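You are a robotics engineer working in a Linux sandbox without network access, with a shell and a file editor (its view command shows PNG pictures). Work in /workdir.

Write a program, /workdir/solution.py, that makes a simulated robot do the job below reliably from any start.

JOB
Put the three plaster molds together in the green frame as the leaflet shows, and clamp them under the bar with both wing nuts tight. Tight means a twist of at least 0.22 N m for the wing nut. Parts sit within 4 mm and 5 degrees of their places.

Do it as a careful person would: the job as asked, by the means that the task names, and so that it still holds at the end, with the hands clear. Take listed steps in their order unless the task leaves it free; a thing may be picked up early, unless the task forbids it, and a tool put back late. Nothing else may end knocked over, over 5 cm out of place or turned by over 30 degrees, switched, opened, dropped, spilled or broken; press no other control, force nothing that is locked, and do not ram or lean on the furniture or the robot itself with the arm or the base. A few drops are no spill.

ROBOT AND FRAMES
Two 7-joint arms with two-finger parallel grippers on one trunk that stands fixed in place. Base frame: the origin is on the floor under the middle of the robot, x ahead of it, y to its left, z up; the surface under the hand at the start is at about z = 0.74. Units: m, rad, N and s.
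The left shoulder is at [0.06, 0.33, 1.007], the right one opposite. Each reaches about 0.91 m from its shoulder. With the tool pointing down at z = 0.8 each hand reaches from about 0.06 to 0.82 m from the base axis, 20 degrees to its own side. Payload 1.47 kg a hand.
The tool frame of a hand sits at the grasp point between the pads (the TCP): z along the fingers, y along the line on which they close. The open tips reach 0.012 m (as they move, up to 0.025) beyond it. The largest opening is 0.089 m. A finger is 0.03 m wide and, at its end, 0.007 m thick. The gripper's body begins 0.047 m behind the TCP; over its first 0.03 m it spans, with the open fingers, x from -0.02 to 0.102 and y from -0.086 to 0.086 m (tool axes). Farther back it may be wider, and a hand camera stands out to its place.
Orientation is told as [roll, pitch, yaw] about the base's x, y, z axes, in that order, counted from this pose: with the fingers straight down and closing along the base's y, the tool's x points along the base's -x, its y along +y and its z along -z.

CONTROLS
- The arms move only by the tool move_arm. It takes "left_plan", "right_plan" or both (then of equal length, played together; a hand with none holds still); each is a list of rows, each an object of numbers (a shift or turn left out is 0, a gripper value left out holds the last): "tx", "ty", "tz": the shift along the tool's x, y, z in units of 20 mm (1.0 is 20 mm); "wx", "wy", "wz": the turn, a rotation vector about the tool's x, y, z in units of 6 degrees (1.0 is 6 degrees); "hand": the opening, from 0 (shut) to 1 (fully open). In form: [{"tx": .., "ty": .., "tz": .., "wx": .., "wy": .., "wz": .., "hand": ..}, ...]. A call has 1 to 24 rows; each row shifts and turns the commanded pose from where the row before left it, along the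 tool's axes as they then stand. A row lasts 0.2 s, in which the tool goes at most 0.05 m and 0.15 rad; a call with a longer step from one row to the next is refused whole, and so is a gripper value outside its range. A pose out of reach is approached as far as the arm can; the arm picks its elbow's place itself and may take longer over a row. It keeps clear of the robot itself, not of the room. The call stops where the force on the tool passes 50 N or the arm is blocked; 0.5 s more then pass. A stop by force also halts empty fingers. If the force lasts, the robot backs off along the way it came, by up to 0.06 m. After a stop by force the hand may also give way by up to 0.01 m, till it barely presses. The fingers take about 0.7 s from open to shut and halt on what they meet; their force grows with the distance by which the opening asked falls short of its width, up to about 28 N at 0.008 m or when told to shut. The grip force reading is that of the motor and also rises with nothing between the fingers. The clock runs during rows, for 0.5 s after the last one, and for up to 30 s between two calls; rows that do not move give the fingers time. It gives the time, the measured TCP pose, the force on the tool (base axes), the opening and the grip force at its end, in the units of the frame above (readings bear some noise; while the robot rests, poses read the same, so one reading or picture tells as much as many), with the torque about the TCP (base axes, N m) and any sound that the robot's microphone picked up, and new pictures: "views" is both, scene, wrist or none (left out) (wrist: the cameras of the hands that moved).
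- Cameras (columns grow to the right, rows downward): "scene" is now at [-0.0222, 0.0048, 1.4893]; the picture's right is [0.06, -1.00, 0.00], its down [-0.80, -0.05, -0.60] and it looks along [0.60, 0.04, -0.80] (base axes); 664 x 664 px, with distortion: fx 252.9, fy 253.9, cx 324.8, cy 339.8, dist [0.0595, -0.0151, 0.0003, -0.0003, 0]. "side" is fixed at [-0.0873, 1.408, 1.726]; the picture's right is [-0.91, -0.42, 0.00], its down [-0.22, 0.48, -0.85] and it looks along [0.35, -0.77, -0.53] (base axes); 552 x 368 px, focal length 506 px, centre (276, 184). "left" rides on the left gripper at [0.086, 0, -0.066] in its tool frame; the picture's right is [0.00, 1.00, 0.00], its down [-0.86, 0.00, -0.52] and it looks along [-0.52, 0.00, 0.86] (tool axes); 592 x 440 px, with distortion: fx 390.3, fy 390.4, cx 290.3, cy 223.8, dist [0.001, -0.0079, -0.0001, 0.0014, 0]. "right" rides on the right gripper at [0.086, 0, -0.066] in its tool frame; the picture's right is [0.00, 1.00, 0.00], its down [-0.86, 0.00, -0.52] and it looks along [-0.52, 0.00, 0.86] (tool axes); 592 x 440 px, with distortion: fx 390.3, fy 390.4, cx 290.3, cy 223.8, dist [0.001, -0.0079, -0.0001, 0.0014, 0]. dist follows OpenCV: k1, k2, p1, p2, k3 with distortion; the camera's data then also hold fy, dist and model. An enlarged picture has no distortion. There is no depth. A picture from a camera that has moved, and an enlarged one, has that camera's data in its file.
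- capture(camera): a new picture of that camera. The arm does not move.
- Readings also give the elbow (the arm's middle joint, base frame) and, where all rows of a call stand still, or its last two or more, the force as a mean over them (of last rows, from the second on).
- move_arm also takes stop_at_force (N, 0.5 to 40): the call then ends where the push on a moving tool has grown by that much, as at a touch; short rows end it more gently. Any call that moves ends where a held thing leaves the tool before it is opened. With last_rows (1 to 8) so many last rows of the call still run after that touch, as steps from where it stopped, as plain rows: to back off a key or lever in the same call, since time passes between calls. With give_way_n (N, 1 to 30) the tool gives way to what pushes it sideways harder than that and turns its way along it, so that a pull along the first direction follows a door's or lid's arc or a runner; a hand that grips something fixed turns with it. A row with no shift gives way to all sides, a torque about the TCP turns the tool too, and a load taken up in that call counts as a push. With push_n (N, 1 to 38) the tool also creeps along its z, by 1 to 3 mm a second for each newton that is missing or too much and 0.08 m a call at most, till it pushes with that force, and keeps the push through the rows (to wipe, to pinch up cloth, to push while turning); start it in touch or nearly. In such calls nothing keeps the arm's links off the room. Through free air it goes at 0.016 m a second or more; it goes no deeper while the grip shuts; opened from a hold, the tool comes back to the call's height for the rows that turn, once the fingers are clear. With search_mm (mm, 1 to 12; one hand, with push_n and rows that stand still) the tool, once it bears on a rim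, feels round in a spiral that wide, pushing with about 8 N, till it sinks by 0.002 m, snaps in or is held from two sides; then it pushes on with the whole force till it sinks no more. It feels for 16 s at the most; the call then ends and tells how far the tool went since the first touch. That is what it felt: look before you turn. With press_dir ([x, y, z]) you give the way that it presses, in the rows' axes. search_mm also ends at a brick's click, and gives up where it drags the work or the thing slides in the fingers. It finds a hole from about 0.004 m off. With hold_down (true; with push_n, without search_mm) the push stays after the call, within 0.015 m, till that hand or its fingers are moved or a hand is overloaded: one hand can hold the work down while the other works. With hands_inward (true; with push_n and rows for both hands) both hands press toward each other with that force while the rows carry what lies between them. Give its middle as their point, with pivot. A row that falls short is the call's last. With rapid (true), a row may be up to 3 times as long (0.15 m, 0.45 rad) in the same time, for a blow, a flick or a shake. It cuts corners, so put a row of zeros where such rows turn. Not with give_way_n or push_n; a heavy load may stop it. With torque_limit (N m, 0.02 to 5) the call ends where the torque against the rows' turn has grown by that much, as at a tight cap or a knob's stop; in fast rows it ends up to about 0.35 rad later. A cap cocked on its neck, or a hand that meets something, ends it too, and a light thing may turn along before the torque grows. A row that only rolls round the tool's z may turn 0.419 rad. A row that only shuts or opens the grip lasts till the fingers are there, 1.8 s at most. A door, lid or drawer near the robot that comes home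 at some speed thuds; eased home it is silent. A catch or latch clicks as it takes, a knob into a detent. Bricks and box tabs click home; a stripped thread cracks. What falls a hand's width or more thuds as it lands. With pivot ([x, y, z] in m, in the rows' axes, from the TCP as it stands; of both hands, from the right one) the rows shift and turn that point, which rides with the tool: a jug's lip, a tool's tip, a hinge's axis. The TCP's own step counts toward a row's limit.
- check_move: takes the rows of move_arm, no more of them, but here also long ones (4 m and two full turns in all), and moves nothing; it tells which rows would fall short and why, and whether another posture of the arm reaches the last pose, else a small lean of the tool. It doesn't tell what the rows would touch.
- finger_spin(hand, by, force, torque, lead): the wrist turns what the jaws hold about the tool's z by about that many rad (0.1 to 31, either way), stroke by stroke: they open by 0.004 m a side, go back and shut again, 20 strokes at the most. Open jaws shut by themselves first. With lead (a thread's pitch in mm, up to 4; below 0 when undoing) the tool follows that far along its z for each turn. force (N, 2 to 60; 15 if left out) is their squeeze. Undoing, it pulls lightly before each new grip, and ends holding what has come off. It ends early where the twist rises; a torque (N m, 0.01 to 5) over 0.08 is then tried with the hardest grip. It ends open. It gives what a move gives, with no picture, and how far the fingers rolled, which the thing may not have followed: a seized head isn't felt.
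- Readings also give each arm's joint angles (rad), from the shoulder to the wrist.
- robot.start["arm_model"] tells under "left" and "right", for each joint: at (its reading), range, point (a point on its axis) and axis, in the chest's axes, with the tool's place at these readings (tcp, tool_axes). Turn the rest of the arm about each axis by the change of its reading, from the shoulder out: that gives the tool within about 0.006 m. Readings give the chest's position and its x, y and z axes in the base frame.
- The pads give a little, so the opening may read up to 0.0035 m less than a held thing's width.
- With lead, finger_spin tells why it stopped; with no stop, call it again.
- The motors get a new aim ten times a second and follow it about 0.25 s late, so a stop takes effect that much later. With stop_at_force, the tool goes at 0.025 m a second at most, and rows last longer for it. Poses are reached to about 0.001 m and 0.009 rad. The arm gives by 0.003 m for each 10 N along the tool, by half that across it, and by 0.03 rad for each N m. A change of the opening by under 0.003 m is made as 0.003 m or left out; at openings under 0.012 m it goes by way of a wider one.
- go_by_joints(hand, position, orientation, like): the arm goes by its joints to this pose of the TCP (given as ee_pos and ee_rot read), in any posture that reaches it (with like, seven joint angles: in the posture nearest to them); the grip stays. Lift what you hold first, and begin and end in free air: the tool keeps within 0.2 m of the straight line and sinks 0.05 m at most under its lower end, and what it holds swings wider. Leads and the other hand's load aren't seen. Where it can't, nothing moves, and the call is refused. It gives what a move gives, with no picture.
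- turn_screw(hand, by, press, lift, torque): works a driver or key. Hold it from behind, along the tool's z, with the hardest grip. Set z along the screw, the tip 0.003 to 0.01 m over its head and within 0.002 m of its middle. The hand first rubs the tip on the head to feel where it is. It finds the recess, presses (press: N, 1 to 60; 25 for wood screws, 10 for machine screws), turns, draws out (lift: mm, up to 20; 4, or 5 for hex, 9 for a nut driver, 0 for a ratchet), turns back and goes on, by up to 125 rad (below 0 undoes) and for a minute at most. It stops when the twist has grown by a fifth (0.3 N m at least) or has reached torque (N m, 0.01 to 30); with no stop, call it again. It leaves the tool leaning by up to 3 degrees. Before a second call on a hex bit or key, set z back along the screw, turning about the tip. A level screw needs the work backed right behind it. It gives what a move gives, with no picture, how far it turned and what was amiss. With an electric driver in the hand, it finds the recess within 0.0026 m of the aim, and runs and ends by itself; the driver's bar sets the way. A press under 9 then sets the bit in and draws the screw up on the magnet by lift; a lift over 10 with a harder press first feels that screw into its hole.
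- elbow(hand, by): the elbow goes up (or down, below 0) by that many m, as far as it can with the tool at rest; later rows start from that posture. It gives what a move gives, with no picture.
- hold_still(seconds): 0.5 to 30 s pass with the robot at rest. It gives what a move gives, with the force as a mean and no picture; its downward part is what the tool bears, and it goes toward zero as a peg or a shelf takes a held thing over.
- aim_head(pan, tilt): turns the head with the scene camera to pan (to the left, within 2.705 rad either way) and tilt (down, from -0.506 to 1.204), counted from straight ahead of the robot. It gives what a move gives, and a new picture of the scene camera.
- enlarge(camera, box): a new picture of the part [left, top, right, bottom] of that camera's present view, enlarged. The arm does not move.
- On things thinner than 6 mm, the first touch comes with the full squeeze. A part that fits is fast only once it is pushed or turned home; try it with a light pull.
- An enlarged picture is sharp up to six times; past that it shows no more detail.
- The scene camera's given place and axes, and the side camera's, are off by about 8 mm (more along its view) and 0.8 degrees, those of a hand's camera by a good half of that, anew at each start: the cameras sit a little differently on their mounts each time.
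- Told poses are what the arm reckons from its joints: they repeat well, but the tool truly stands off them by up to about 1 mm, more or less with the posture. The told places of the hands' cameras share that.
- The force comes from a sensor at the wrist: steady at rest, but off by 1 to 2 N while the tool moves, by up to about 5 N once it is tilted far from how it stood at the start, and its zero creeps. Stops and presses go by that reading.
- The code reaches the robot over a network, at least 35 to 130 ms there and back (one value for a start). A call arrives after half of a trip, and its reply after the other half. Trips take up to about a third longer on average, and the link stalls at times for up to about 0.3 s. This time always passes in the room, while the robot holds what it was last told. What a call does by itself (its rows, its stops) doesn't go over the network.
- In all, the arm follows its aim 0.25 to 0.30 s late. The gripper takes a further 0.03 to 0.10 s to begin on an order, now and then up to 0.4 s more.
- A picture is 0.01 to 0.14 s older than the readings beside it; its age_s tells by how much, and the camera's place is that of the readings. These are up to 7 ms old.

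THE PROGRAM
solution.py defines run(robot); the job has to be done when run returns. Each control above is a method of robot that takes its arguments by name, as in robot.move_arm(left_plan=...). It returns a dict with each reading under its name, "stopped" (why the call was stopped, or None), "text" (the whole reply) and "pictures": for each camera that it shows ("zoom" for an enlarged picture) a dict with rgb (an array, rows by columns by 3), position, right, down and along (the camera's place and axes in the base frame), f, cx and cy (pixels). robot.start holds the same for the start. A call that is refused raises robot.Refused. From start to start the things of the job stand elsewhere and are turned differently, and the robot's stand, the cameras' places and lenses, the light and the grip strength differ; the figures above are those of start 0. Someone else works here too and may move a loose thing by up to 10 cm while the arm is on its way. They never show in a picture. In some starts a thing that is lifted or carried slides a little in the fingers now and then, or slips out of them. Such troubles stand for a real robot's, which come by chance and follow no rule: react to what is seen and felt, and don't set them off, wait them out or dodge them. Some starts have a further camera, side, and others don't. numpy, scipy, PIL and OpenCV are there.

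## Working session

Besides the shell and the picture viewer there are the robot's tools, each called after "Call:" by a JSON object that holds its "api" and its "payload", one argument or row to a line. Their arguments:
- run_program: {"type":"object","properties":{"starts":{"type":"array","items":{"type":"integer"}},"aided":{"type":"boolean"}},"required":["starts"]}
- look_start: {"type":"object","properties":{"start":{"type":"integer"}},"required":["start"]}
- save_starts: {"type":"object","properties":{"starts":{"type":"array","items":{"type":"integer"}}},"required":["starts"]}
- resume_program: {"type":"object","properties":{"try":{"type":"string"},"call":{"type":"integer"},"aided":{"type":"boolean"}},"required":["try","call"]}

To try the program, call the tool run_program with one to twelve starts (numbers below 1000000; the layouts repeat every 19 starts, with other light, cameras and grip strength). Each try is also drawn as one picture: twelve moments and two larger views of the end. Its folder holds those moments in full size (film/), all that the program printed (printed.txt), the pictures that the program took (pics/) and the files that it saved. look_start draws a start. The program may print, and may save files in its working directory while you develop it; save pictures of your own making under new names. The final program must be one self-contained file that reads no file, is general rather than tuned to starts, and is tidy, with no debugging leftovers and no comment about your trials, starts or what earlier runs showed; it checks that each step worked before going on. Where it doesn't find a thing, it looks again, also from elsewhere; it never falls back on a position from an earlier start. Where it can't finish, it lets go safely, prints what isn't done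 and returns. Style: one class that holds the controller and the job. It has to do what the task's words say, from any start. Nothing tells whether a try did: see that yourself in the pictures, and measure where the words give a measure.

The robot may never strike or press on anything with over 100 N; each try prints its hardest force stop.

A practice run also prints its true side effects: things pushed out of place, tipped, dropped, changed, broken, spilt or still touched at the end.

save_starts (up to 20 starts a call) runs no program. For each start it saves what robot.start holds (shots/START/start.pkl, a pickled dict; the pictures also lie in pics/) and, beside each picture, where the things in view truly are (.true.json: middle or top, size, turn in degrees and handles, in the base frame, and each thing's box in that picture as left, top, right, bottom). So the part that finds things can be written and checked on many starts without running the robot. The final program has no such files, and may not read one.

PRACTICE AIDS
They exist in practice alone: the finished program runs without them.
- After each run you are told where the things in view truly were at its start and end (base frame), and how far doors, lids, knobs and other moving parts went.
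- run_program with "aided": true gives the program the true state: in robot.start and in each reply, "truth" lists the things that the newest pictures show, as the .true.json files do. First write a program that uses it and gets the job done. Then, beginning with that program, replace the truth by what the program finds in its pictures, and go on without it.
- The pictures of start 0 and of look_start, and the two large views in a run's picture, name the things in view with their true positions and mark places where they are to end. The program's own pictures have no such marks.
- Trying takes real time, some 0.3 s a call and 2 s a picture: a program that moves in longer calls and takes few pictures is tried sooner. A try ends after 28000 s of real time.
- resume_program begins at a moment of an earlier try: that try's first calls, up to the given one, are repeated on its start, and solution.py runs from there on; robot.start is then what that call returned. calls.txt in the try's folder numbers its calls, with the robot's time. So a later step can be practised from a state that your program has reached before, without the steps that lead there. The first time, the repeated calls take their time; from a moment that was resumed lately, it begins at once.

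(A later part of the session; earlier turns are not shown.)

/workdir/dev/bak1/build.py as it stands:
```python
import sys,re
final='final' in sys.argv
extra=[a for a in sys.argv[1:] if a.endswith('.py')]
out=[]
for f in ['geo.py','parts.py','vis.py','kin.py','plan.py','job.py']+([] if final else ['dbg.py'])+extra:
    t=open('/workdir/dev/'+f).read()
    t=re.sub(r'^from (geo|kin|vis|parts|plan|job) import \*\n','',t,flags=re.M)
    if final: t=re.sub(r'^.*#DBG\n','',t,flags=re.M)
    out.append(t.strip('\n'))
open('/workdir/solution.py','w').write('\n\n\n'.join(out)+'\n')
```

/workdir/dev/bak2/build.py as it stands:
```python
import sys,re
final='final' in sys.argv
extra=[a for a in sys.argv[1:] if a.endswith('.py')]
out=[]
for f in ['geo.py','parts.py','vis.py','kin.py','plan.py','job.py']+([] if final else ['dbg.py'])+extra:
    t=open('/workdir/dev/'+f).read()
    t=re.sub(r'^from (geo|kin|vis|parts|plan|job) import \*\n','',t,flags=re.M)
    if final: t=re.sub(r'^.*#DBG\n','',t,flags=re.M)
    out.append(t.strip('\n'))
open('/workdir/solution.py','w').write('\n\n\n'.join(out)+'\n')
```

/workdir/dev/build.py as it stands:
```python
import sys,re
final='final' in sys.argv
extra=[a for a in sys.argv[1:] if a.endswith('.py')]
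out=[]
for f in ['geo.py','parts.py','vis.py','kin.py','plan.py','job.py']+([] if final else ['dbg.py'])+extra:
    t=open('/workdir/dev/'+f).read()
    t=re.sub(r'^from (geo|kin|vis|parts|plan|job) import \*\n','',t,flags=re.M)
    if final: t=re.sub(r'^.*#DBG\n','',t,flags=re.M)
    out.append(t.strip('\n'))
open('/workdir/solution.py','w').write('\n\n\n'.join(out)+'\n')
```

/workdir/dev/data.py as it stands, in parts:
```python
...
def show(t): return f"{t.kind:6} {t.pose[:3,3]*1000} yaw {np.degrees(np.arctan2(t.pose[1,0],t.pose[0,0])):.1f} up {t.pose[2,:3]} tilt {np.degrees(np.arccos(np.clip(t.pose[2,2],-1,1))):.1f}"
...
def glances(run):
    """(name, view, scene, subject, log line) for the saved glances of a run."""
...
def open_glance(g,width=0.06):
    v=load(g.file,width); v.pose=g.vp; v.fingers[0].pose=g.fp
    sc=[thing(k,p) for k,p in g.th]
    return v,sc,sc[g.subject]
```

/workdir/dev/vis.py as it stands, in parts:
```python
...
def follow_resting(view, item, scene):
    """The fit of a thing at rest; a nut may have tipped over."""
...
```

```bash
cd /workdir/dev && cat > /tmp/w3.py <<'E'
from data import *
from plan import *
G=glances('/workdir/runs/021_start43')
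for n in ('g065','g070','g075'):
    v,sc,nut=open_glance(G[n],0.06)
    print(show(nut), sc[1].kind, sc[1].body.high)
    f=follow_resting(v,nut,sc); print('  ->',show(f))
E
./py /tmp/w3.py; sed -n 1,200p vis.py
```

```text
nut    [426.46  87.71 749.3 ] yaw 106.4 up [-0.26  0.95 -0.19] tilt 101.0 board [0.39 0.17 0.  ]
  -> nut    [428.14  94.63 759.9 ] yaw 108.9 up [-0.2   0.97 -0.13] tilt 97.3
nut    [438.28 106.83 747.91] yaw 67.1 up [-0.15  0.97 -0.18] tilt 100.1 board [0.39 0.17 0.  ]
  -> nut    [438.83  97.9  759.9 ] yaw 63.2 up [-0.2   0.97 -0.13] tilt 97.3
nut    [435.81  91.56 749.26] yaw -101.2 up [ 0.25  0.95 -0.2 ] tilt 101.7 board [0.39 0.17 0.  ]
  -> nut    [432.78  98.54 759.9 ] yaw -98.6 up [ 0.2   0.97 -0.13] tilt 97.3
from geo import *
from parts import *
# ---------------------------------------------------------------- pictures

GAMMA = 2.2
SWELL = 0.5 * MM  # bright parts seem a little large, and so a little high
MAP = np.stack(np.meshgrid(np.arange(0.12, 0.95, 0.003), np.arange(-0.75, 0.75, 0.003), 0.0), -1)[:, :, 0]


def finger_tip(width):
    """How far the finger tips reach beyond the TCP at an opening."""
    return np.sqrt(0.055 ** 2 - (width / 2 - 0.00894) ** 2) - 0.03004


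def fingers_shape(width):
    """The fingers in the tool's frame, a little larger than life."""
    inner, tip = width / 2 / MM - 1, finger_tip(width) / MM + 1.5
    solids = [block(-16.5, 16.5, s * inner, s * (inner + 10), tip - 43, tip) for s in (-1, 1)]
    solids += [np.r_[rect(-11, 11, s * inner, s * (inner + 15), tip - 10),
                     rect(-11, 11, s * inner, s * (inner + 22), tip - 60)] for s in (-1, 1)]
    return shape(solids, [])


def tints_of(image):
    """Maps (0 to 255) of the things' colours, judged against the wood of board and table."""
    light = np.log(image + 4)
    red, yellow, lit = light[..., 0] - light[..., 1], light[..., 1] - light[..., 2], light[..., 1]
    wood = (red > 0.05) & (red < 0.4) & (yellow > 0.12) & (lit > 3.7)
    usual = [np.median(m[wood]) for m in (red, yellow, lit)] if wood.mean() > 0.05 else (0.22, 0.26, 4.6)
    red, yellow, lit = red - usual[0], yellow - usual[1], lit - usual[2]
    cool = np.clip((-0.06 - yellow) / 0.08, 0, 1) * (lit > -0.6)
    pink = np.clip((red - 0.45 * yellow - 0.04) / 0.06, 0, 1)
    white = np.clip((-0.02 - yellow) / 0.04, 0, 1) * np.clip((lit - 0.1) / 0.2, 0, 1)
    maps = {"green": (red < -0.27) & (yellow > -0.35), "pink": cool * pink,
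            "pale": np.maximum(cool, white) * (1 - pink) * (red > -0.3),
            "yellow": (yellow > 0.1) & (lit > 0.1) & (red < 0.25), "orange": (red > 0.3) & (yellow > 0.1)}
    return {name: (255 * m).astype(np.uint8) for name, m in maps.items()}


def make_view(picture, hand=None, tool=None, width=0.0):
    """A picture without distortion, with its camera's told pose."""
    rgb, f = picture["rgb"], picture["f"]
    lens = np.array([[f, 0, picture["cx"]], [0, f, picture["cy"]], [0, 0, 1]])
    if picture.get("dist") is not None:
        true = lens * [[1, 1, 1], [1, picture["fy"] / f, 1], [1, 1, 1]]
        rgb = cv2.undistort(np.ascontiguousarray(rgb), true, np.array(picture["dist"]), None, lens)
    axes = Rotation.from_matrix(np.c_[picture["right"], picture["down"], picture["along"]])
    told = pose(axes.as_matrix(), picture["position"])
    fingers = [Record(body=fingers_shape(width), pose=tool)] if hand else []
    image = cv2.GaussianBlur(rgb.astype(np.float32) ** GAMMA, (0, 0), 0.8) ** (1 / GAMMA)
    return Record(image=image, tints=tints_of(image), f=f, centre=lens[:2, 2] - 0.5, hand=hand,
                  size=np.array(rgb.shape[1::-1]), told=told, pose=told, fingers=fingers)


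def reduced(view, by):
    """The view with so many times fewer pixels each way."""
    image = cv2.resize(view.image, None, fx=1 / by, fy=1 / by, interpolation=cv2.INTER_AREA)
    return Record(**dict(vars(view), image=image, f=view.f / by, centre=(view.centre + 0.5) / by - 0.5,
                         size=view.size // by))


def project(view, points):
    """Pixels of points (base frame), and whether they are within the picture."""
    local = (points - view.pose[:3, 3]) @ view.pose[:3, :3]
    pixels = view.f * local[..., :2] / np.maximum(local[..., 2:], 0.01) + view.centre
    within = (pixels > 4) & (pixels < view.size - 5)
    return pixels, (local[..., 2] > 0.01) & within[..., 0] & within[..., 1]


def in_sight(view, points, blockers):
    """Which points are in the picture and hidden neither by the fingers nor by the blockers."""
    seen, eye = project(view, points)[1], view.pose[:3, 3]
    blockers = view.fingers + [item for item in blockers if item.kind != "board"]
    middles = np.array([item.pose[:3, 3] - eye for item in blockers]).reshape(-1, 3)
    misses = (middles ** 2).sum(1)[:, None] - (middles @ unit(points - eye).T) ** 2
    for item, miss in zip(blockers, misses):
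        near = seen & (miss < item.body.radius ** 2)
        if near.any():
            back = inverse(item.pose)
            seen[near] = ~hidden(item.body, moved(back, points[near]), moved(back, eye))
    return seen


def edges_in(view, item, scene):
    """A thing's visible edge points: in the base frame, as pixels, and their normals in the picture."""
    points, tangents = seen_edges(item.body, moved(inverse(item.pose), view.pose[:3, 3]))
    points, tangents = moved(item.pose, points), tangents @ item.pose[:3, :3].T
    keep = in_sight(view, points, but(scene, item))
    keep &= np.abs((tangents * unit(points - view.pose[:3, 3])).sum(1)) < 0.93
    points, tangents = points[keep], tangents[keep]
    pixels = project(view, points)[0]
    run = unit(project(view, points + 0.1 * MM * tangents)[0] - pixels)
    return points, pixels, np.c_[-run[:, 1], run[:, 0]]


def sample(image, pixels):
    pixels = pixels.astype(np.float32)
    return cv2.remap(image, pixels[..., 0], pixels[..., 1], cv2.INTER_LINEAR, borderMode=cv2.BORDER_REPLICATE)


def edge_offsets(view, pixels, normals, reach):
    """For each point, how far along its normal the picture's likeliest edge lies, and its trust (0 to 1).
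    With a long reach, the points first vote on a shift that they share."""
    steps = np.arange(-reach - 2, reach + 3)
    line = pixels[:, None] + steps[:, None] * normals[:, None]
    run = normals[:, None, ::-1] * (1, -1)
    profile = sum(sample(view.image, line + k * run) for k in (-1.5, 0, 1.5)) / 3
    contrast = np.linalg.norm(profile[:, 3:-1] - profile[:, 1:-3], axis=2) / 2
    light = profile ** GAMMA
    slope = np.linalg.norm(light[:, 2:] - light[:, :-2], axis=2)
    before, here, after = slope[:, :-2], slope[:, 1:-1], slope[:, 2:]
    offset = steps[2:-2] + 0.5 * (before - after) / np.minimum(before - 2 * here + after, -1e-6)
    trust = np.where((here > before) & (here >= after) & (contrast > 2.0), np.minimum(contrast / 8, 1), 0.0)
    each, shared = np.arange(len(pixels)), 0.0
    if reach > 7:
        shifts = np.array([(u, v) for u in steps for v in steps if np.hypot(u, v) < reach])
        votes = cv2.GaussianBlur(trust * np.sqrt(contrast), (7, 1), 1.3)
        tally = votes[each, np.rint(shifts @ normals.T).astype(int) + reach].sum(1)
        shared = normals @ shifts[tally.argmax(), :, None]
    trust = trust / (1 + (3.5 * (offset - shared) / min(reach, 7)) ** 2)
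    best = each, trust.argmax(1)
    return np.where(trust[best] > 0, offset[best], 0.0), trust[best]


# ---------------------------------------------------------------- fitting

def stiffness(sigmas, axes=np.eye(3)):
    """The weight of a guess whose errors along and about the axes are given in mm and degrees."""
    both = np.kron(np.eye(2), axes)
    return both @ np.diag((np.array(sigmas) * np.repeat([MM, np.pi / 180], 3)) ** -2) @ both.T


FLAT = stiffness([20, 20, 1, 0.1, 0.1, 5])
SLIDING = stiffness([30, 30, 0.01, 0.001, 0.001, 5])
RESTING = stiffness([4, 4, 2, 3, 3, 4])
LEVEL = stiffness([4, 4, 2, 0.001, 0.001, 5])


def adjust(views, loose, scene, reaches, sway=0.0, mounts=None):
    """Moves the loose things, given as (thing, stiffness), until their edges lie on those of the
    pictures. Each camera may sway by about so many mm; given mounts are calibrated too."""
    guesses, sways = [item.pose for item, _ in loose], [np.eye(4)] * len(views)
    hands, bases = list(mounts or ()), [view.pose for view in views]
    size = 6 * (len(loose) + len(views) + len(hands))
    for reach in reaches:
        normal, pull = np.zeros((size, size)), np.zeros(size)
        for v, view in enumerate(views):
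            cameras = [len(loose) + v] + ([len(loose) + len(views) + hands.index(view.hand)] if hands else [])
            for k, (item, _) in enumerate(loose):
                edges = [edges_in(view, part, scene) for part in [item] + item.riders]
                points, pixels, normals = (np.vstack(column) for column in zip(*edges))
                if len(points) < 12:
                    continue
                offset, trust = edge_offsets(view, pixels, normals, reach)
                weight = 0.3 * trust ** 2
                local = moved(inverse(view.pose), points)
                push = view.f / local[:, 2:] * np.c_[normals, -(normals * local[:, :2]).sum(1) / local[:, 2]]
                camera, push = -np.c_[push, np.cross(local, push)], push @ view.pose[:3, :3].T
                jacobian = np.c_[push, np.cross(points - item.pose[:3, 3], push), np.tile(camera, len(cameras))]
                at = np.add.outer(6 * np.array([k] + cameras), np.arange(6)).ravel()
                normal[np.ix_(at, at)] += jacobian.T @ (jacobian * weight[:, None])
                pull[at] += jacobian.T @ (weight * offset)
        priors = [(offset_of(item.pose, guess), stiff) for (item, stiff), guess in zip(loose, guesses)]
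        priors += [(to_twist(s), stiffness(np.repeat([sway, sway / 8], 3) + 1e-4)) for s in sways]
        priors += [(to_twist(mounts[hand]), stiffness(np.repeat([7, 0.6], 3))) for hand in hands]
        for k, (offset, stiff) in enumerate(priors):
            normal[6 * k:6 * k + 6, 6 * k:6 * k + 6] += stiff
            pull[6 * k:6 * k + 6] -= stiff @ offset
        steps = iter(np.linalg.solve(normal, pull).reshape(-1, 6))
        for item, _ in loose:
            set_pose(item, nudged(item.pose, next(steps)))
        sways = [s @ from_twist(next(steps)) for s in sways]
        for hand in hands:
            mounts[hand] = mounts[hand] @ from_twist(next(steps))
        for view, base, s in zip(views, bases, sways):
            view.pose = (view.told @ mounts[view.hand] if hands else base) @ s


def rate(views, item, scene):
    """How well the pictures bear a thing out: the shares of its edges and of its colour that
    they show, and the length of edge (m) that is in sight."""
    hits, colours, tint = [np.zeros(0)], [np.zeros(0)], KINDS[item.kind].tint
    for view in views:
        points, pixels, normals = edges_in(view, item, scene)
        if len(points) >= 12:
            slack = max(0.8, 0.6 * MM * view.f / np.linalg.norm(item.pose[:3, 3] - view.pose[:3, 3]))
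            offset, trust = edge_offsets(view, pixels, normals, min(7, int(3 * slack) + 2))
            hits.append(np.minimum(3 * trust, 1) * np.exp(-0.5 * (offset / slack) ** 2))
            inward = pixels + 3 * unit(pixels.mean(0) - pixels)
            colours.append(sample(view.tints[tint], inward[None])[0] / 255 if tint else np.ones(1))
    hits, colours = np.concatenate(hits), np.concatenate(colours)
    return Record(edges=hits.sum() / (len(hits) + 1), colour=colours.sum() / (len(colours) + 1),
                  length=len(hits) * item.body.step)


def merit(item):
    return (item.rating.edges - 0.3) * item.rating.length


def refined(views, kind, place, scene, stiff=stiffness([10, 10, 6, 8, 8, 8]), reaches=(9, 7, 6, 4, 3, 3)):
```

```bash
cd /workdir/dev && python build.py
```

```text
(no output)
```

Call:
{"api": "run_program", "payload": {
  "starts": [44,46,47,48]
}}

```text
start 44: the program ran to its end; ended at 1529 s after 742 calls; force stops 0; side effects: none; picture: runs/022_start44/film.png
truly, at the start (base frame, m): mold foot middle [0.625, 0.395, 0.761], turned 57.0 degrees; mold half middle [0.601, 0.265, 0.785], turned 148.0 degrees; mold half middle [0.662, -0.218, 0.773], turned 137.0 degrees; mold collar middle [0.581, -0.32, 0.764], turned -33.0 degrees; mold foot middle [0.45, 0.385, 0.763], turned -90.0 degrees; mold half middle [0.449, 0.29, 0.785], turned -90.0 degrees; mold half middle [0.468, -0.16, 0.785], turned 96.0 degrees; mold collar middle [0.45, -0.285, 0.764], turned -90.0 degrees; mold foot middle [0.303, 0.429, 0.763], turned 169.0 degrees; mold half middle [0.303, 0.329, 0.785], turned 81.0 degrees; mold half middle [0.337, -0.193, 0.785], turned -107.0 degrees; mold collar middle [0.401, -0.381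, 0.758], turned 175.0 degrees; clamp bar middle [0.39, 0.05, 0.761], turned -90.0 degrees; wing nut middle [0.338, 0.262, 0.759], turned 40.0 degrees; wing nut middle [0.32, -0.344, 0.753], turned -163.0 degrees; mold frame middle [0.51, 0.05, 0.821], turned -90.0 degrees
truly, at the end (base frame, m): mold foot middle [0.51, 0.138, 0.773], turned 90.0 degrees; mold half middle [0.53, 0.138, 0.812], turned -90.0 degrees; mold half middle [0.491, -0.038, 0.812], turned 90.0 degrees; mold collar middle [0.511, -0.038, 0.852], turned 90.0 degrees; mold foot middle [0.51, 0.05, 0.773], turned -90.0 degrees; mold half middle [0.53, 0.05, 0.812], turned -89.0 degrees; mold half middle [0.53, -0.038, 0.812], turned -90.0 degrees; mold collar middle [0.509, 0.05, 0.852], turned 91.0 degrees; mold foot middle [0.51, -0.038, 0.773], turned -90.0 degrees; mold half middle [0.49, 0.138, 0.812], turned 90.0 degrees; mold half middle [0.49, 0.05, 0.812], turned 91.0 degrees; mold collar middle [0.51, 0.138, 0.852], turned 90.0 degrees; clamp bar middle [0.51, 0.05, 0.873], turned -90.0 degrees; wing nut middle [0.509, 0.2, 0.894], turned 38.0 degrees; wing nut middle [0.51, -0.1, 0.894], turned -136.0 degrees
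The molds are together and clamped.

start 46: the program ran to its end; ended at 1521 s after 734 calls; force stops 0; side effects: none; picture: runs/022_start46/film.png
truly, at the start (base frame, m): mold foot middle [0.682, 0.434, 0.758], turned -179.0 degrees; mold half middle [0.647, 0.315, 0.785], turned -146.0 degrees; mold half middle [0.625, -0.127, 0.785], turned -79.0 degrees; mold collar middle [0.614, -0.312, 0.759], turned -91.0 degrees; mold foot middle [0.5, 0.435, 0.763], turned -90.0 degrees; mold half middle [0.517, 0.321, 0.785], turned -148.0 degrees; mold half middle [0.342, -0.098, 0.785], turned -92.0 degrees; mold collar middle [0.516, -0.299, 0.761], turned 91.0 degrees; mold foot middle [0.366, 0.5, 0.761], turned 165.0 degrees; mold half middle [0.384, 0.393, 0.785], turned 93.0 degrees; mold half middle [0.411, -0.122, 0.785], turned -129.0 degrees; mold collar middle [0.385, -0.235, 0.764], turned -90.0 degrees; clamp bar middle [0.44, 0.1, 0.761], turned -90.0 degrees; wing nut middle [0.334, 0.098, 0.757], turned -172.0 degrees; wing nut middle [0.351, 0.263, 0.759], turned 120.0 degrees; mold board middle [0.5, 0.1, 0.746], turned -90.0 degrees
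truly, at the end (base frame, m): mold foot middle [0.559, 0.012, 0.773], turned -90.0 degrees; mold half middle [0.579, 0.188, 0.812], turned -91.0 degrees; mold half middle [0.579, 0.012, 0.812], turned -90.0 degrees; mold collar middle [0.559, 0.101, 0.852], turned 90.0 degrees; mold foot middle [0.559, 0.188, 0.773], turned -90.0 degrees; mold half middle [0.54, 0.1, 0.812], turned 90.0 degrees; mold half middle [0.54, 0.012, 0.812], turned 90.0 degrees; mold collar middle [0.559, 0.188, 0.852], turned -91.0 degrees; mold foot middle [0.559, 0.101, 0.773], turned 90.0 degrees; mold half middle [0.539, 0.188, 0.812], turned 89.0 degrees; mold half middle [0.579, 0.101, 0.812], turned -90.0 degrees; mold collar middle [0.56, 0.012, 0.852], turned -90.0 degrees; clamp bar middle [0.558, 0.101, 0.873], turned -90.0 degrees; wing nut middle [0.558, -0.049, 0.894], turned -143.0 degrees; wing nut middle [0.559, 0.251, 0.894], turned -128.0 degrees
The molds are together and clamped.

start 47: the program ran to its end; ended at 1368 s after 662 calls; force stops 0; side effects: none; picture: runs/022_start47/film.png
truly, at the start (base frame, m): mold foot middle [0.622, 0.39, 0.762], turned 139.0 degrees; mold half middle [0.584, 0.276, 0.785], turned -111.0 degrees; mold half middle [0.551, -0.19, 0.785], turned 90.0 degrees; mold collar middle [0.598, -0.367, 0.759], turned -178.0 degrees; mold foot middle [0.45, 0.385, 0.763], turned -90.0 degrees; mold half middle [0.421, 0.264, 0.785], turned -88.0 degrees; mold half middle [0.316, -0.108, 0.785], turned -41.0 degrees; mold collar middle [0.505, -0.381, 0.752], turned -77.0 degrees; mold foot middle [0.338, 0.434, 0.763], turned -83.0 degrees; mold half middle [0.349, 0.29, 0.785], turned -90.0 degrees;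 mold half middle [0.351, -0.19, 0.785], turned 90.0 degrees; mold collar middle [0.387, -0.255, 0.764], turned 89.0 degrees; clamp bar middle [0.39, 0.05, 0.761], turned -90.0 degrees; wing nut middle [0.319, 0.201, 0.759], turned -17.0 degrees; wing nut middle [0.279, 0.065, 0.751], turned 129.0 degrees; mold frame middle [0.51, 0.05, 0.821], turned -90.0 degrees
truly, at the end (base frame, m): mold foot middle [0.511, -0.038, 0.773], turned -90.0 degrees; mold half middle [0.53, 0.138, 0.812], turned -90.0 degrees; mold half middle [0.492, 0.05, 0.812], turned 90.0 degrees; mold collar middle [0.512, 0.05, 0.852], turned -90.0 degrees; mold foot middle [0.511, 0.05, 0.773], turned -90.0 degrees; mold half middle [0.531, 0.05, 0.812], turned -90.0 degrees; mold half middle [0.531, -0.038, 0.812], turned -90.0 degrees; mold collar middle [0.51, 0.139, 0.852], turned -90.0 degrees; mold foot middle [0.51, 0.138, 0.773], turned -90.0 degrees; mold half middle [0.49, 0.138, 0.812], turned 90.0 degrees; mold half middle [0.492, -0.038, 0.812], turned 90.0 degrees; mold collar middle [0.512, -0.039, 0.852], turned 90.0 degrees; clamp bar middle [0.51, 0.051, 0.873], turned -90.0 degrees; wing nut middle [0.511, -0.1, 0.894], turned 75.0 degrees; wing nut middle [0.51, 0.2, 0.894], turned -141.0 degrees
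The molds are together and clamped.

start 48: the program crashed; ended at 1063 s after 456 calls; force stops 0; side effects: none; picture: runs/022_start48/film.png
truly, at the start (base frame, m): mold foot middle [0.679, 0.306, 0.76], turned -98.0 degrees; mold half middle [0.586, 0.175, 0.785], turned 37.0 degrees; mold half middle [0.582, -0.279, 0.785], turned -149.0 degrees; mold collar middle [0.615, -0.385, 0.764], turned -90.0 degrees; mold foot middle [0.441, 0.31, 0.763], turned 52.0 degrees; mold half middle [0.483, 0.178, 0.785], turned -64.0 degrees; mold half middle [0.465, -0.285, 0.785], turned 30.0 degrees; mold collar middle [0.39, -0.485, 0.758], turned 9.0 degrees; mold foot middle [0.348, 0.318, 0.763], turned 172.0 degrees; mold half middle [0.377, 0.215, 0.785], turned -167.0 degrees; mold half middle [0.353, -0.26, 0.785], turned -35.0 degrees; mold collar middle [0.624, -0.482, 0.758], turned 18.0 degrees; clamp bar middle [0.44, -0.05, 0.761], turned -90.0 degrees; wing nut middle [0.364, 0.116, 0.759], turned 132.0 degrees; wing nut middle [0.342, -0.163, 0.757], turned -179.0 degrees; mold board middle [0.5, -0.05, 0.746], turned -90.0 degrees
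truly, at the end (base frame, m): mold foot middle [0.561, 0.038, 0.773], turned -90.0 degrees; mold half middle [0.541, 0.037, 0.812], turned 90.0 degrees; mold half middle [0.581, -0.138, 0.812], turned -90.0 degrees; mold collar middle [0.561, -0.137, 0.853], turned -90.0 degrees; mold foot middle [0.561, -0.05, 0.773], turned 90.0 degrees; mold half middle [0.581, 0.037, 0.812], turned -90.0 degrees; mold half middle [0.581, -0.049, 0.812], turned -90.0 degrees; mold collar middle [0.562, -0.05, 0.853], turned -90.0 degrees; mold foot middle [0.561, -0.138, 0.773], turned -90.0 degrees; mold half middle [0.541, -0.049, 0.812], turned 90.0 degrees; mold half middle [0.541, -0.138, 0.812], turned 90.0 degrees; mold collar middle [0.561, 0.038, 0.853], turned 90.0 degrees; clamp bar middle [0.561, -0.049, 0.874], turned -90.0 degrees; wing nut middle [0.56, 0.1, 0.896], turned -115.0 degrees; wing nut middle [0.43, 0.016, 0.759], turned 171.0 degrees; mold board middle [0.5, -0.05, 0.746], turned -90.0 degrees
Traceback (most recent call last):
  File "solution.py", line 2074, in run
    MoldAssembly(robot).run()
    ~~~~~~~~~~~~~~~~~~~~~~~^^
  File "solution.py", line 2061, in run
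    self.assemble()
    ~~~~~~~~~~~~~^^
  File "solution.py", line 2043, in assemble
    move = self.choose(*steps[0][1:])
  File "solution.py", line 1675, in choose
    options = [(item, *self.prospects(item)) for item in loose if item.kind == kind]
                       ~~~~~~~~~~~~~~^^^^^^
  File "solution.py", line 1667, in prospects
    grasps = GRASPS[item.kind] + (pinches(site, item) if item.kind == "nut" else [])
                                  ~~~~~~~^^^^^^^^^^^^
  File "solution.py", line 1157, in pinches
    for tool, width, cost in grasps + list(plumb_pinches(site, nut))]
                                      ~~~~^^^^^^^^^^^^^^^^^^^^^^^^^^
  File "solution.py", line 1147, in plumb_pinches
    slope = np.abs(bite(moved(inverse(tips), points), 0.002) - ends)[:, 1].max() / 0.002
                   ~~~~~~~~~~~~~~~~~~~~~~~~~~~~~~~~~~~~~~~~~~^~~~~~
TypeError: unsupported operand type(s) for -: 'NoneType' and 'float'
```

```bash
cd /workdir/runs && for r in 022_start44 022_start46 022_start47 022_start48; do echo == $r; ../dev/lg $r | grep "^SURVEY\|^LOOK\|twisted\|nuts at\|short\|forget\|^END\|rough\|left the tool\|aside" | cut -c1-190; done; ../dev/lg 022_start48 | awk '/^MOVE nut/{p=1} p' | cut -c1-170 | tail -42
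```

```text
== 022_start44
SURVEY t 18.3
  stop stopped in row 5 (left hand): the held thing left the tool [-0.2  0.7 -0.3] [-0.11 -0.02 -0.01]
  forget foot [679.6, 377.4, 759.6] yaw -119.0 tilt 4.4 R0.70/0.98/4.37
LOOK FOR [0.696 0.368 0.795] ['foot'] t 220.1
  stop stopped in row 8 (left hand): the held thing left the tool [0.1 0.3 0.2] [ 0.    0.01 -0.03]
  forget foot [301.6, 428.0, 763.0] yaw 169.2 tilt 0.0 R0.72/1.00/2.28
LOOK FOR [0.392 0.428 0.887] ['foot'] t 292.4
  stop stopped in row 5 (left hand): the held thing left the tool [ 0.2  0.  -0.4] [ 0.    0.   -0.01]
  forget foot [343.5, 422.8, 763.0] yaw 160.1 tilt 0.0 R0.79/0.99/2.59
LOOK FOR [0.373 0.43  0.867] ['foot'] t 335.6
  stop stopped in row 5 (right hand): the held thing left the tool [-0.2  0.  -0.3] [0. 0. 0.]
  forget collar [450.2, -285.3, 764.0] yaw 90.1 tilt 0.0 R0.79/0.93/1.98
LOOK FOR [ 0.472 -0.254  0.876] ['collar'] t 688.5
  forget nut [319.3, -347.7, 752.5] yaw -158.9 tilt 97.3 R0.53/0.83/0.72
MOVE nut [317.6, -346.6, 751.6] yaw -162.5 tilt 79.4 right park 10.1 w 0.045 rough lean 1 61 to [ 0.475 -0.27   0.766] t 1045.8
MOVE nut [321.0, -351.6, 747.2] yaw -160.1 tilt 119.0 right park 14.8 w 0.017 rough lean 0 22 to [ 0.36 -0.21  0.76] t 1059.7
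MOVE nut [320.7, -344.6, 751.4] yaw -163.7 tilt 80.3 right park 12.3 w 0.013 rough lean 4 51 to [ 0.475 -0.27   0.767] t 1077.1
nuts at [142.0, 140.8]
END t 1529.0
== 022_start46
SURVEY t 17.8
  stop stopped in row 8 (left hand): the held thing left the tool [0.2 0.1 0.1] [0.   0.03 0.01]
  forget foot [499.7, 435.9, 763.0] yaw 89.9 tilt 0.0 R0.74/1.00/3.27
LOOK FOR [0.548 0.332 0.92 ] ['foot'] t 138.0
LOOK FOR [ 0.626 -0.126  0.785] [] t 345.0
  forget half [630.5, -124.0, 785.0] yaw -82.6 tilt 0.0 R0.75/0.87/3.25
nuts at [142.8, 142.0]
END t 1521.3
== 022_start47
SURVEY t 18.5
MOVE nut [278.4, 66.3, 752.9] yaw 129.0 tilt 97.3 right park 10.0 w 0.046 rough lean 24 62 to [0.355 0.    0.767] t 595.4
MOVE nut [318.6, 201.2, 759.2] yaw -16.8 tilt 119.0 left park 12.0 w 0.046 rough lean 49 36 to [0.355 0.08  0.767] t 609.4
MOVE nut [274.4, 63.6, 748.7] yaw 118.5 tilt 121.1 right park 12.8 w 0.019 rough lean 0 24 to [0.355 0.065 0.76 ] t 873.4
MOVE nut [257.7, 69.5, 747.9] yaw 147.0 tilt 97.3 right park 12.0 w 0.017 rough lean 12 0 to [0.355 0.07  0.76 ] t 901.3
nuts at [143.6, 142.4]
END t 1367.8
== 022_start48
SURVEY t 18.2
  stop stopped in row 4 (right hand): the held thing left the tool [-0.3  0.1 -0.2] [-0.02 -0.06 -0.04]
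  forget collar [623.5, -482.5, 757.9] yaw 18.0 tilt 7.2 R0.80/0.89/1.93
LOOK FOR [ 0.626 -0.477  0.864] ['collar'] t 542.0
MOVE nut [340.7, -165.1, 752.9] yaw 170.8 tilt 138.4 right park 15.5 w 0.021 rough lean 0 43 to [ 0.405 -0.165  0.76 ] t 848.3
MOVE nut [341.5, -165.4, 753.7] yaw 169.9 tilt 138.1 right park 13.2 w 0.046 rough lean 32 13 to [ 0.405 -0.165  0.76 ] t 881.6
  stop stopped in row 24 (right hand): the held thing left the tool [-0.8 -0.1  0.3] [ 0.04 -0.08  0.06]
  forget nut [341.6, -165.3, 755.7] yaw 170.2 tilt 140.8 R0.51/0.76/1.16
LOOK FOR [0.407 0.069 0.857] ['nut'] t 924.5
  stop stopped in row 7 (right hand): the held thing left the tool [-0.2 -0.1  0.2] [ 0.01 -0.06 -0.01]
  forget nut [403.7, 98.0, 764.0] yaw 175.2 tilt 0.0 R0.64/0.88/0.72
LOOK FOR [0.474 0.022 0.917] ['nut'] t 1036.9
  g053  nut [341.7, -165.1, 753.1] yaw 171.0 tilt 138.4 e0.71 c0.73 l0.25 moved [ 1.   0.   0.2 -0.2 -0.6  0.2] dz -0.0
  depths [-1.1, -1.1, -1.1]
  stop stopped in row 8 (right hand): force [-0.4 -0.2  0.2] [ 0.02 -0.09 -0.02]
  floor at 3.6 0.6
  g054  nut [341.5, -165.4, 753.7] yaw 169.9 tilt 138.1 e0.69 c0.78 l0.25 moved [-0.1 -0.3  0.6 -0.3 -1.6 -1.1] dz -2.0
MOVE nut [341.5, -165.4, 753.7] yaw 169.9 tilt 138.1 right park 13.2 w 0.046 rough lean 32 13 to [ 0.405 -0.165  0.76 ] t 881.6
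  g055  nut [341.5, -168.1, 755.1] yaw 167.1 tilt 140.9 e0.90 c0.82 l0.25 moved [ 0.  -2.8  1.5 -4.6 -2.4 -3.8] dz 1.5
  depths [5.4, 5.4, 5.4]
  g056  nut [341.7, -167.3, 755.3] yaw 168.3 tilt 141.3 e0.91 c0.89 l0.26 moved [ 0.2  0.8  0.2 -0.7 -0.3  1. ] dz 0.9
MOVE nut [341.7, -167.3, 755.3] yaw 168.3 tilt 141.3 right park 14.2 w 0.046  lean 16 47 to [0.41  0.075 0.76 ] t 893.7
  g057  nut [341.6, -165.3, 755.7] yaw 170.2 tilt 140.8 e0.76 c0.83 l0.25 moved [-0.2  2.1  0.4 -0.2 -1.2  1.9] dz -1.5
  depths [0.4, -0.2, -0.8]
  stop stopped in row 12 (right hand): force [-1.3 -1.2  3.4] [0.01 0.05 0.03]
  floor at -2.1 1.5
  width 0.0459 0.046 [ 0.3 -0.4  0.2]
  stop stopped in row 24 (right hand): the held thing left the tool [-0.8 -0.1  0.3] [ 0.04 -0.08  0.06]
  forget nut [341.6, -165.3, 755.7] yaw 170.2 tilt 140.8 R0.51/0.76/1.16
LOOK FOR [0.407 0.069 0.857] ['nut'] t 924.5
  elbow right 0.006 0.005 [ -2. -47. -15. 128. -11.  98. -14.] [ -5. -46. -14. 128. -10.  98. -16.] [-0.12 -0.34  1.25] [0.0001 0.    ] 1.0 None
  elbow left 0.006 0.0 [ 13. -30.  32. 148.  -7.  38.  50.] [ 37. -26.  10. 147. -26.  41.  64.] [-0.05  0.33  1.28] [0.0004 0.0573] 1.3 None
  found nut [357.9, 111.1, 759.9] yaw -50.4 tilt 97.3 R0.64/0.88/0.72
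MOVE nut [357.9, 111.1, 759.9] yaw -50.4 tilt 97.3 left park 5.9 w 0.046  lean 39 31 to [0.405 0.11  0.767] t 953.5
  g058  nut [358.4, 111.8, 759.9] yaw -50.9 tilt 97.3 e0.74 c0.53 l0.25 moved [ 0.5  0.7  0.   0.   0.  -0.5] dz 0.3
  depths [-2.7, -2.7, -2.7]
  stop stopped in row 12 (left hand): force [ 0.5  0.1 -0.1] [0.01 0.05 0.07]
  floor at -2.8 1.9
  width 0.0459 0.046 [-0.  -0.5  1.2]
  g059 held nut [403.6, 110.7, 793.1] yaw 118.1 tilt 13.1 e0.67 c0.73 l0.24 moved [ -0.3   0.4   0.    9.4 -13.3  -2.2] dz -7.4
  anew 1.9 [0.405 0.11  0.767] 20
  g060 held nut [405.6, 110.5, 792.4] yaw 159.6 tilt 23.2 e0.66 c0.67 l0.27 moved [ 0.3  0.5  0.   1.4  1.1 -0.3] dz -8.8
  stop stopped in row 12 (left hand): force [1.2 0.  0.2] [-0.01  0.15  0.08]
  down at [ 0.6 -0.7 -0.1]
  g061  nut [403.5, 99.0, 764.0] yaw 175.4 tilt 0.0 e0.78 c0.61 l0.21 moved [ -1.5 -11.    0.    0.    0.   15.4] dz 1.1
MOVE nut [403.5, 99.0, 764.0] yaw 175.4 tilt 0.0 right final 0.7 w 0.0033  lean 0 0 to [ 0.559 -0.199  0.902] t 1002.6
  elbow left 0.015 0.001 [ 12. -50. -21. 127. -17. 100.  -5.] [-18. -44.  -6. 128.  -5.  96. -23.] [-0.12  0.39  1.23] [0.0003 0.0573] 1.4 None
  g062  nut [403.7, 98.0, 764.0] yaw 175.2 tilt 0.0 e0.85 c0.79 l0.26 moved [ 0.2 -0.9  0.  -0.  -0.  -0.1] dz 1.2
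  depths [-14.5, -14.5, -14.5]
  width 0.004 0.0033 [ 0.2  0.1 -0.3]
  stop stopped in row 7 (right hand): the held thing left the tool [-0.2 -0.1  0.2] [ 0.01 -0.06 -0.01]
  forget nut [403.7, 98.0, 764.0] yaw 175.2 tilt 0.0 R0.64/0.88/0.72
LOOK FOR [0.474 0.022 0.917] ['nut'] t 1036.9
  found nut [429.1, 15.9, 759.2] yaw -9.4 tilt 119.0 R0.72/0.91/0.81
```

```bash
cd /workdir/runs && ../dev/lg 022_start47 | awk '/^MOVE nut/{p=1} /DRAW/{p=0} p' | grep -v "elbow\|pull\|poised\|height\|  off" | cut -c1-170 | head -70
```

```text
MOVE nut [278.4, 66.3, 752.9] yaw 129.0 tilt 97.3 right park 10.0 w 0.046 rough lean 24 62 to [0.355 0.    0.767] t 595.4
  g044  nut [275.2, 63.7, 747.9] yaw 124.5 tilt 97.3 e0.59 c0.78 l0.26 moved [-3.1 -2.7 -5.   0.   0.  -4.5] dz 0.2
  depths [3.4, 3.4, 3.4]
  g045  nut [274.4, 63.6, 748.7] yaw 118.5 tilt 121.1 e0.62 c0.78 l0.27 moved [-0.8 -0.1  0.8 -6.3 23.8 -9.2] dz 2.8
MOVE nut [318.6, 201.2, 759.2] yaw -16.8 tilt 119.0 left park 12.0 w 0.046 rough lean 49 36 to [0.355 0.08  0.767] t 609.4
  g046  nut [319.3, 201.6, 759.2] yaw -16.7 tilt 119.0 e0.87 c0.87 l0.25 moved [ 0.7  0.4 -0.   0.  -0.   0.1] dz -0.2
  depths [-2.8, -2.8, -2.8]
  stop stopped in row 10 (left hand): force [-0.1 -0.1  0.5] [-0.04 -0.02 -0.03]
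  floor at -2.4 1.6
  width 0.046 0.046 [-0.9  0.4 -0. ]
  g047 held nut [370.5, 88.9, 791.0] yaw 122.9 tilt 32.4 e0.85 c0.50 l0.24 moved [16.6  8.7  0.   0.9 -1.2  2.9] dz 1.5
  anew 3.6 [0.355 0.2   0.767] 35
  g048 held nut [354.6, 192.5, 792.5] yaw -176.7 tilt 34.7 e0.75 c0.64 l0.25 moved [-0.6 -7.9  0.  -0.7  2.2  3.6] dz 0.5
  stop stopped in row 12 (left hand): force [0.4 0.  0.2] [-0.02  0.03  0.02]
  down at [-0.4 -8.4 -1. ]
  g049  nut [356.0, 171.5, 764.0] yaw 2.5 tilt 0.0 e0.79 c0.43 l0.25 moved [  1.5 -20.1  -2.3   0.8  53.  170.5] dz 0.3
MOVE nut [356.0, 171.5, 764.0] yaw 2.5 tilt 0.0 right final 0.7 w 0.0033  lean 0 0 to [ 0.513 -0.1    0.902] t 676.1
  g050  nut [354.8, 172.2, 764.0] yaw 2.7 tilt 0.0 e0.87 c0.80 l0.25 moved [-1.2  0.7 -0.  -0.   0.   0.2] dz 0.9
  depths [-14.5, -14.5, -14.5]
  width 0.004 0.0033 [ 0.6 -0.  -0.6]
  g051 held nut [513.4, -99.9, 914.0] yaw -63.2 tilt 0.4 e0.93 c0.27 l0.10 moved [ 0.5  0.7  0.   0.4  0.3 -0.3] dz -0.1
  stop stopped in row 9 (right hand): force [ 0.4 -0.2  0.7] [0.03 0.03 0.  ]
  g052 held nut [513.4, -99.9, 914.0] yaw -63.2 tilt 0.3 e0.92 c0.27 l0.10 moved [-0.1 -0.5  0.   0.2  0.1 -0.3] dz 0.4
  stop stopped in row 9 (right hand): force [0.7 0.  0.8] [0.02 0.06 0.01]
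  g053 held nut [513.5, -100.2, 914.3] yaw -62.8 tilt 0.3 e0.88 c0.27 l0.10 moved [ 0.1  0.   0.  -0.2 -0.1 -0.2] dz 0.5
  stop stopped in row 10 (right hand): force [ 0.9 -0.2  0.9] [0.05 0.08 0.01]
  g054 held nut [513.4, -101.0, 914.4] yaw -62.8 tilt 0.6 e0.92 c0.34 l0.08 moved [-0.2 -0.1  0.   0.3  0.2 -0.1] dz 0.8
  stop stopped in row 8 (right hand): force [-2.2 -1.1  1.7] [0.03 0.15 0.  ]
  opened 1.1
  rolled 1.3
  opened -0.2
  rolled -0.9
  opened -0.2
  rolled -0.7
  opened -0.2
  rolled -0.7
  opened -0.4
  rolled -0.5
  opened 0.6
  rolled -0.5
  opened 0.7
  rolled -0.2
  opened -0.2
  rolled -0.3
  g055  nut [511.0, -98.2, 896.9] yaw 117.4 tilt 0.2 e0.84 c0.81 l0.26 moved [-0.4  2.   0.  -0.   0.   0. ] dz 0.6
MOVE nut [274.4, 63.6, 748.7] yaw 118.5 tilt 121.1 right park 12.8 w 0.019 rough lean 0 24 to [0.355 0.065 0.76 ] t 873.4
  g056  nut [274.8, 65.1, 749.5] yaw 119.7 tilt 112.6 e0.63 c0.80 l0.26 moved [  0.4   1.6   0.8  -1.  -10.    2.2] dz -2.8
  depths [-2.4, -2.2, -2.3]
  stop stopped in row 8 (right hand): force [ 0.2 -0.4  1.2] [0.05 0.04 0.02]
  floor at 2.2 0.5
  width 0.0 0.019 [ 2.4  0.3 -3.9]
  g057  nut [257.7, 69.5, 747.9] yaw 147.0 tilt 97.3 e0.76 c0.73 l0.23 moved [-17.2   4.4  -1.6   9.6 -12.1  30.1] dz -3.5
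MOVE nut [257.7, 69.5, 747.9] yaw 147.0 tilt 97.3 right park 12.0 w 0.017 rough lean 12 0 to [0.355 0.07  0.76 ] t 901.3
  g058  nut [257.7, 69.2, 747.9] yaw 147.5 tilt 97.3 e0.77 c0.75 l0.26 moved [ 0.  -0.3  0.   0.   0.   0.5] dz -3.0
  depths [-13.0, -13.0, -13.0]
  width 0.0 0.017 [ 3.   1.  -6.4]
  g059  nut [259.0, 69.2, 747.9] yaw 102.8 tilt 100.0 e0.78 c0.90 l0.24 moved [  1.3  -0.   -0.   -1.    2.6 -45.2] dz -3.2
MOVE nut [259.0, 69.2, 747.9] yaw 102.8 tilt 100.0 left park 7.2 w 0.046  lean 32 36 to [0.355 0.005 0.767] t 927.2
  g060  nut [258.2, 68.5, 747.9] yaw 102.4 tilt 97.3 e0.77 c0.65 l0.25 moved [-0.8 -0.7  0.  -0.1 -2.7  0.2] dz 0.9
  depths [-2.9, -2.9, -2.9]
  stop stopped in row 12 (left hand): force [ 0.4 -0.4  0.3] [ 0.06  0.06 -0.05]
  floor at -3.9 2.1
  width 0.0455 0.046 [ 0.6 -0.2  1.1]
  g061 held nut [354.6, 5.0, 792.3] yaw 119.6 tilt 34.6 e0.53 c0.53 l0.22 moved [ 0.1  0.   0.  -0.9  0.3 -0.6] dz 1.7
  stop stopped in row 11 (left hand): force [-0.2  0.3  0.4] [-0.04 -0.01 -0.03]
  down at [-0.8 -0.6  0.6]
  g062  nut [351.7, 3.7, 764.0] yaw 107.4 tilt 0.0 e0.79 c0.92 l0.26 moved [ -3.3  -1.3   0.    0.    0.  -12.6] dz -2.2
MOVE nut [351.7, 3.7, 764.0] yaw 107.4 tilt 0.0 left final 0.6 w 0.0033  lean 0 0 to [0.511 0.2   0.902] t 974.5
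  g063  nut [352.6, 3.6, 764.0] yaw 107.1 tilt 0.0 e0.77 c0.82 l0.25 moved [ 0.9 -0.1  0.  -0.   0.  -0.2] dz 0.3
  depths [-14.5, -14.5, -14.5]
```

```bash
cd /workdir/runs && ../dev/lg 022_start44 | awk '/t 1045.8/{p=1} /DRAW/{p=0} p' | grep -v "elbow\|pull\|poised\|height\|  off" | cut -c1-170 | head -24;  ../dev/lg 022_start48 | grep -B1 -A4 "t 848.3" | cut -c1-170; for r in 022_start44 022_start46 022_start47; do grep "twisted" $r/log.txt | cut -c1-200; done
```

```text
MOVE nut [317.6, -346.6, 751.6] yaw -162.5 tilt 79.4 right park 10.1 w 0.045 rough lean 1 61 to [ 0.475 -0.27   0.766] t 1045.8
  g064  nut [321.0, -351.6, 747.2] yaw -160.1 tilt 119.0 e0.66 c0.62 l0.27 moved [  3.4  -5.   -4.4 -37.8 -12.    2. ] dz 3.0
MOVE nut [321.0, -351.6, 747.2] yaw -160.1 tilt 119.0 right park 14.8 w 0.017 rough lean 0 22 to [ 0.36 -0.21  0.76] t 1059.7
  g065  nut [320.7, -344.6, 751.4] yaw -163.7 tilt 80.3 e0.78 c0.91 l0.25 moved [-0.3  7.   4.2 38.1  8.1 -1.9] dz 1.0
MOVE nut [320.7, -344.6, 751.4] yaw -163.7 tilt 80.3 right park 12.3 w 0.013 rough lean 4 51 to [ 0.475 -0.27   0.767] t 1077.1
  g066  nut [319.1, -345.8, 751.5] yaw -163.5 tilt 79.4 e0.62 c0.77 l0.25 moved [-1.6 -1.3  0.2  1.1 -0.5  0.3] dz -1.1
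  depths [-1.0, -1.1, -1.1]
  stop stopped in row 11 (right hand): force [ 0.2  0.3 -0.5] [-0.05  0.07  0.01]
  floor at -0.9 0.1
  width 0.0136 0.013 [0.4 0.9 0. ]
  g067 held nut [472.9, -271.9, 791.5] yaw 175.9 tilt 25.2 e0.69 c0.08 l0.09 moved [-0.7 -1.5  0.   3.9  0.9  0.6] dz 2.1
  stop stopped in row 14 (right hand): force [-0.3  1.7 -0.1] [-0.17 -0.01 -0.03]
  down at [-1.1 -2.5 -4.7]
  g068  nut [474.2, -274.7, 764.0] yaw -172.1 tilt 0.0 e0.75 c0.59 l0.21 moved [-0.8 -4.7  0.  -0.  -0.   7.9] dz 0.0
MOVE nut [474.2, -274.7, 764.0] yaw -172.1 tilt 0.0 right final 0.5 w 0.0033  lean 0 0 to [ 0.509 -0.1    0.902] t 1115.0
  g069  nut [475.2, -274.4, 764.0] yaw -172.3 tilt 0.0 e0.77 c0.83 l0.26 moved [ 1.   0.4 -0.   0.   0.  -0.2] dz 0.3
  depths [-14.5, -14.5, -14.5]
  width 0.004 0.0033 [-0.1 -0.4 -0.8]
  g070 held nut [509.2, -99.8, 914.2] yaw -62.9 tilt 2.1 e0.90 c0.11 l0.06 moved [ 0.3 -0.5  0.  -2.  -1.  -0.1] dz -2.2
  stop stopped in row 9 (right hand): force [0.4 0.3 0.2] [-0.01  0.08  0.  ]
  opened 0.3
  rolled 0.9
  opened -0.4
  rolled -1.1
  g052  nut [340.7, -165.1, 752.9] yaw 170.8 tilt 138.4 e0.75 c0.86 l0.23 moved [-0.4  0.4  0.1 -0.  -0.2  1.2] dz -0.4
MOVE nut [340.7, -165.1, 752.9] yaw 170.8 tilt 138.4 right park 15.5 w 0.021 rough lean 0 43 to [ 0.405 -0.165  0.76 ] t 848.3
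  elbow left 0.051 0.002 [ 40. -61. -31. 125. -29. 110.  14.] [-15. -45.  -8. 128.  -6.  96. -21.] [-0.1   0.5   1.19] [0.0001 0.1281] 1.7 None
  g053  nut [341.7, -165.1, 753.1] yaw 171.0 tilt 138.4 e0.71 c0.73 l0.25 moved [ 1.   0.   0.2 -0.2 -0.6  0.2] dz -0.0
  depths [-1.1, -1.1, -1.1]
  stop stopped in row 8 (right hand): force [-0.4 -0.2  0.2] [ 0.02 -0.09 -0.02]
  twisted 0.15 0.01 104.6 [0.04 0.04 0.05 0.05 0.02 0.04 0.03 0.06 0.05 0.05 0.05 0.06 0.06 0.07 0.08 0.09 0.08 0.1  0.08 0.07 0.11 0.1  0.07 0.06 0.11 0.11 0.13 0.15 0.12 0.14 0.14 0.13 0.17 0.14 0.1
  twisted 0.24 -0.002 39.1 [0.11 0.09 0.12 0.17 0.12 0.21 0.17 0.17 0.22 0.28 0.21 0.22 0.28 0.31]
  twisted 0.33 0.016 26.0 [0.16 0.23 0.29 0.28 0.25 0.25 0.25 0.32 0.34 0.37]
  twisted 0.33 0.002 6.0 [0.38 0.4  0.54]
  twisted 0.15 -0.008 114.5 [0.04 0.04 0.03 0.02 0.02 0.03 0.04 0.05 0.05 0.02 0.04 0.06 0.06 0.06 0.07 0.09 0.08 0.08 0.08 0.08 0.09 0.09 0.09 0.11 0.1  0.09 0.11 0.11 0.11 0.14 0.12 0.11 0.15 0.13 0
  twisted 0.24 -0.01 36.7 [0.1  0.11 0.14 0.11 0.12 0.17 0.22 0.13 0.23 0.27 0.29]
  twisted 0.33 0.0 32.7 [0.21 0.2  0.23 0.3  0.25 0.29 0.31 0.33 0.32 0.32 0.31 0.34 0.34]
  twisted 0.33 -0.002 6.0 [0.38 0.34 0.44]
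  twisted 0.15 0.0 70.6 [0.04 0.04 0.05 0.04 0.05 0.04 0.05 0.06 0.07 0.06 0.07 0.08 0.08 0.08 0.11 0.09 0.1  0.11 0.11 0.11 0.11 0.14 0.16 0.16]
  twisted 0.24 0.0 47.5 [0.11 0.12 0.12 0.18 0.11 0.15 0.21 0.12 0.23 0.12 0.2  0.19 0.18 0.26 0.35]
  twisted 0.33 -0.01 10.8 [0.26 0.28 0.28 0.3  0.46]
  twisted 0.33 0.01 6.0 [0.42 0.44 0.37]
```

```bash
cd /workdir/dev && ./py b3.py /workdir/runs/022_start47 0.045 44 45 56 57 58 59 && cat b3.py | head -20
```

```text
from data import *
run=sys.argv[1]; G=glances(run); ims=[]
r=float(sys.argv[2])
for n in sys.argv[3:]:
    v,sc,it=open_glance(G['g%03d'%int(n)])
    ims.append(np.vstack([crop(v,sc,it.pose[:3,3],r,310,False),crop(v,sc,it.pose[:3,3],r,310)]))
tile(ims,'/tmp/m2.png',6)
```

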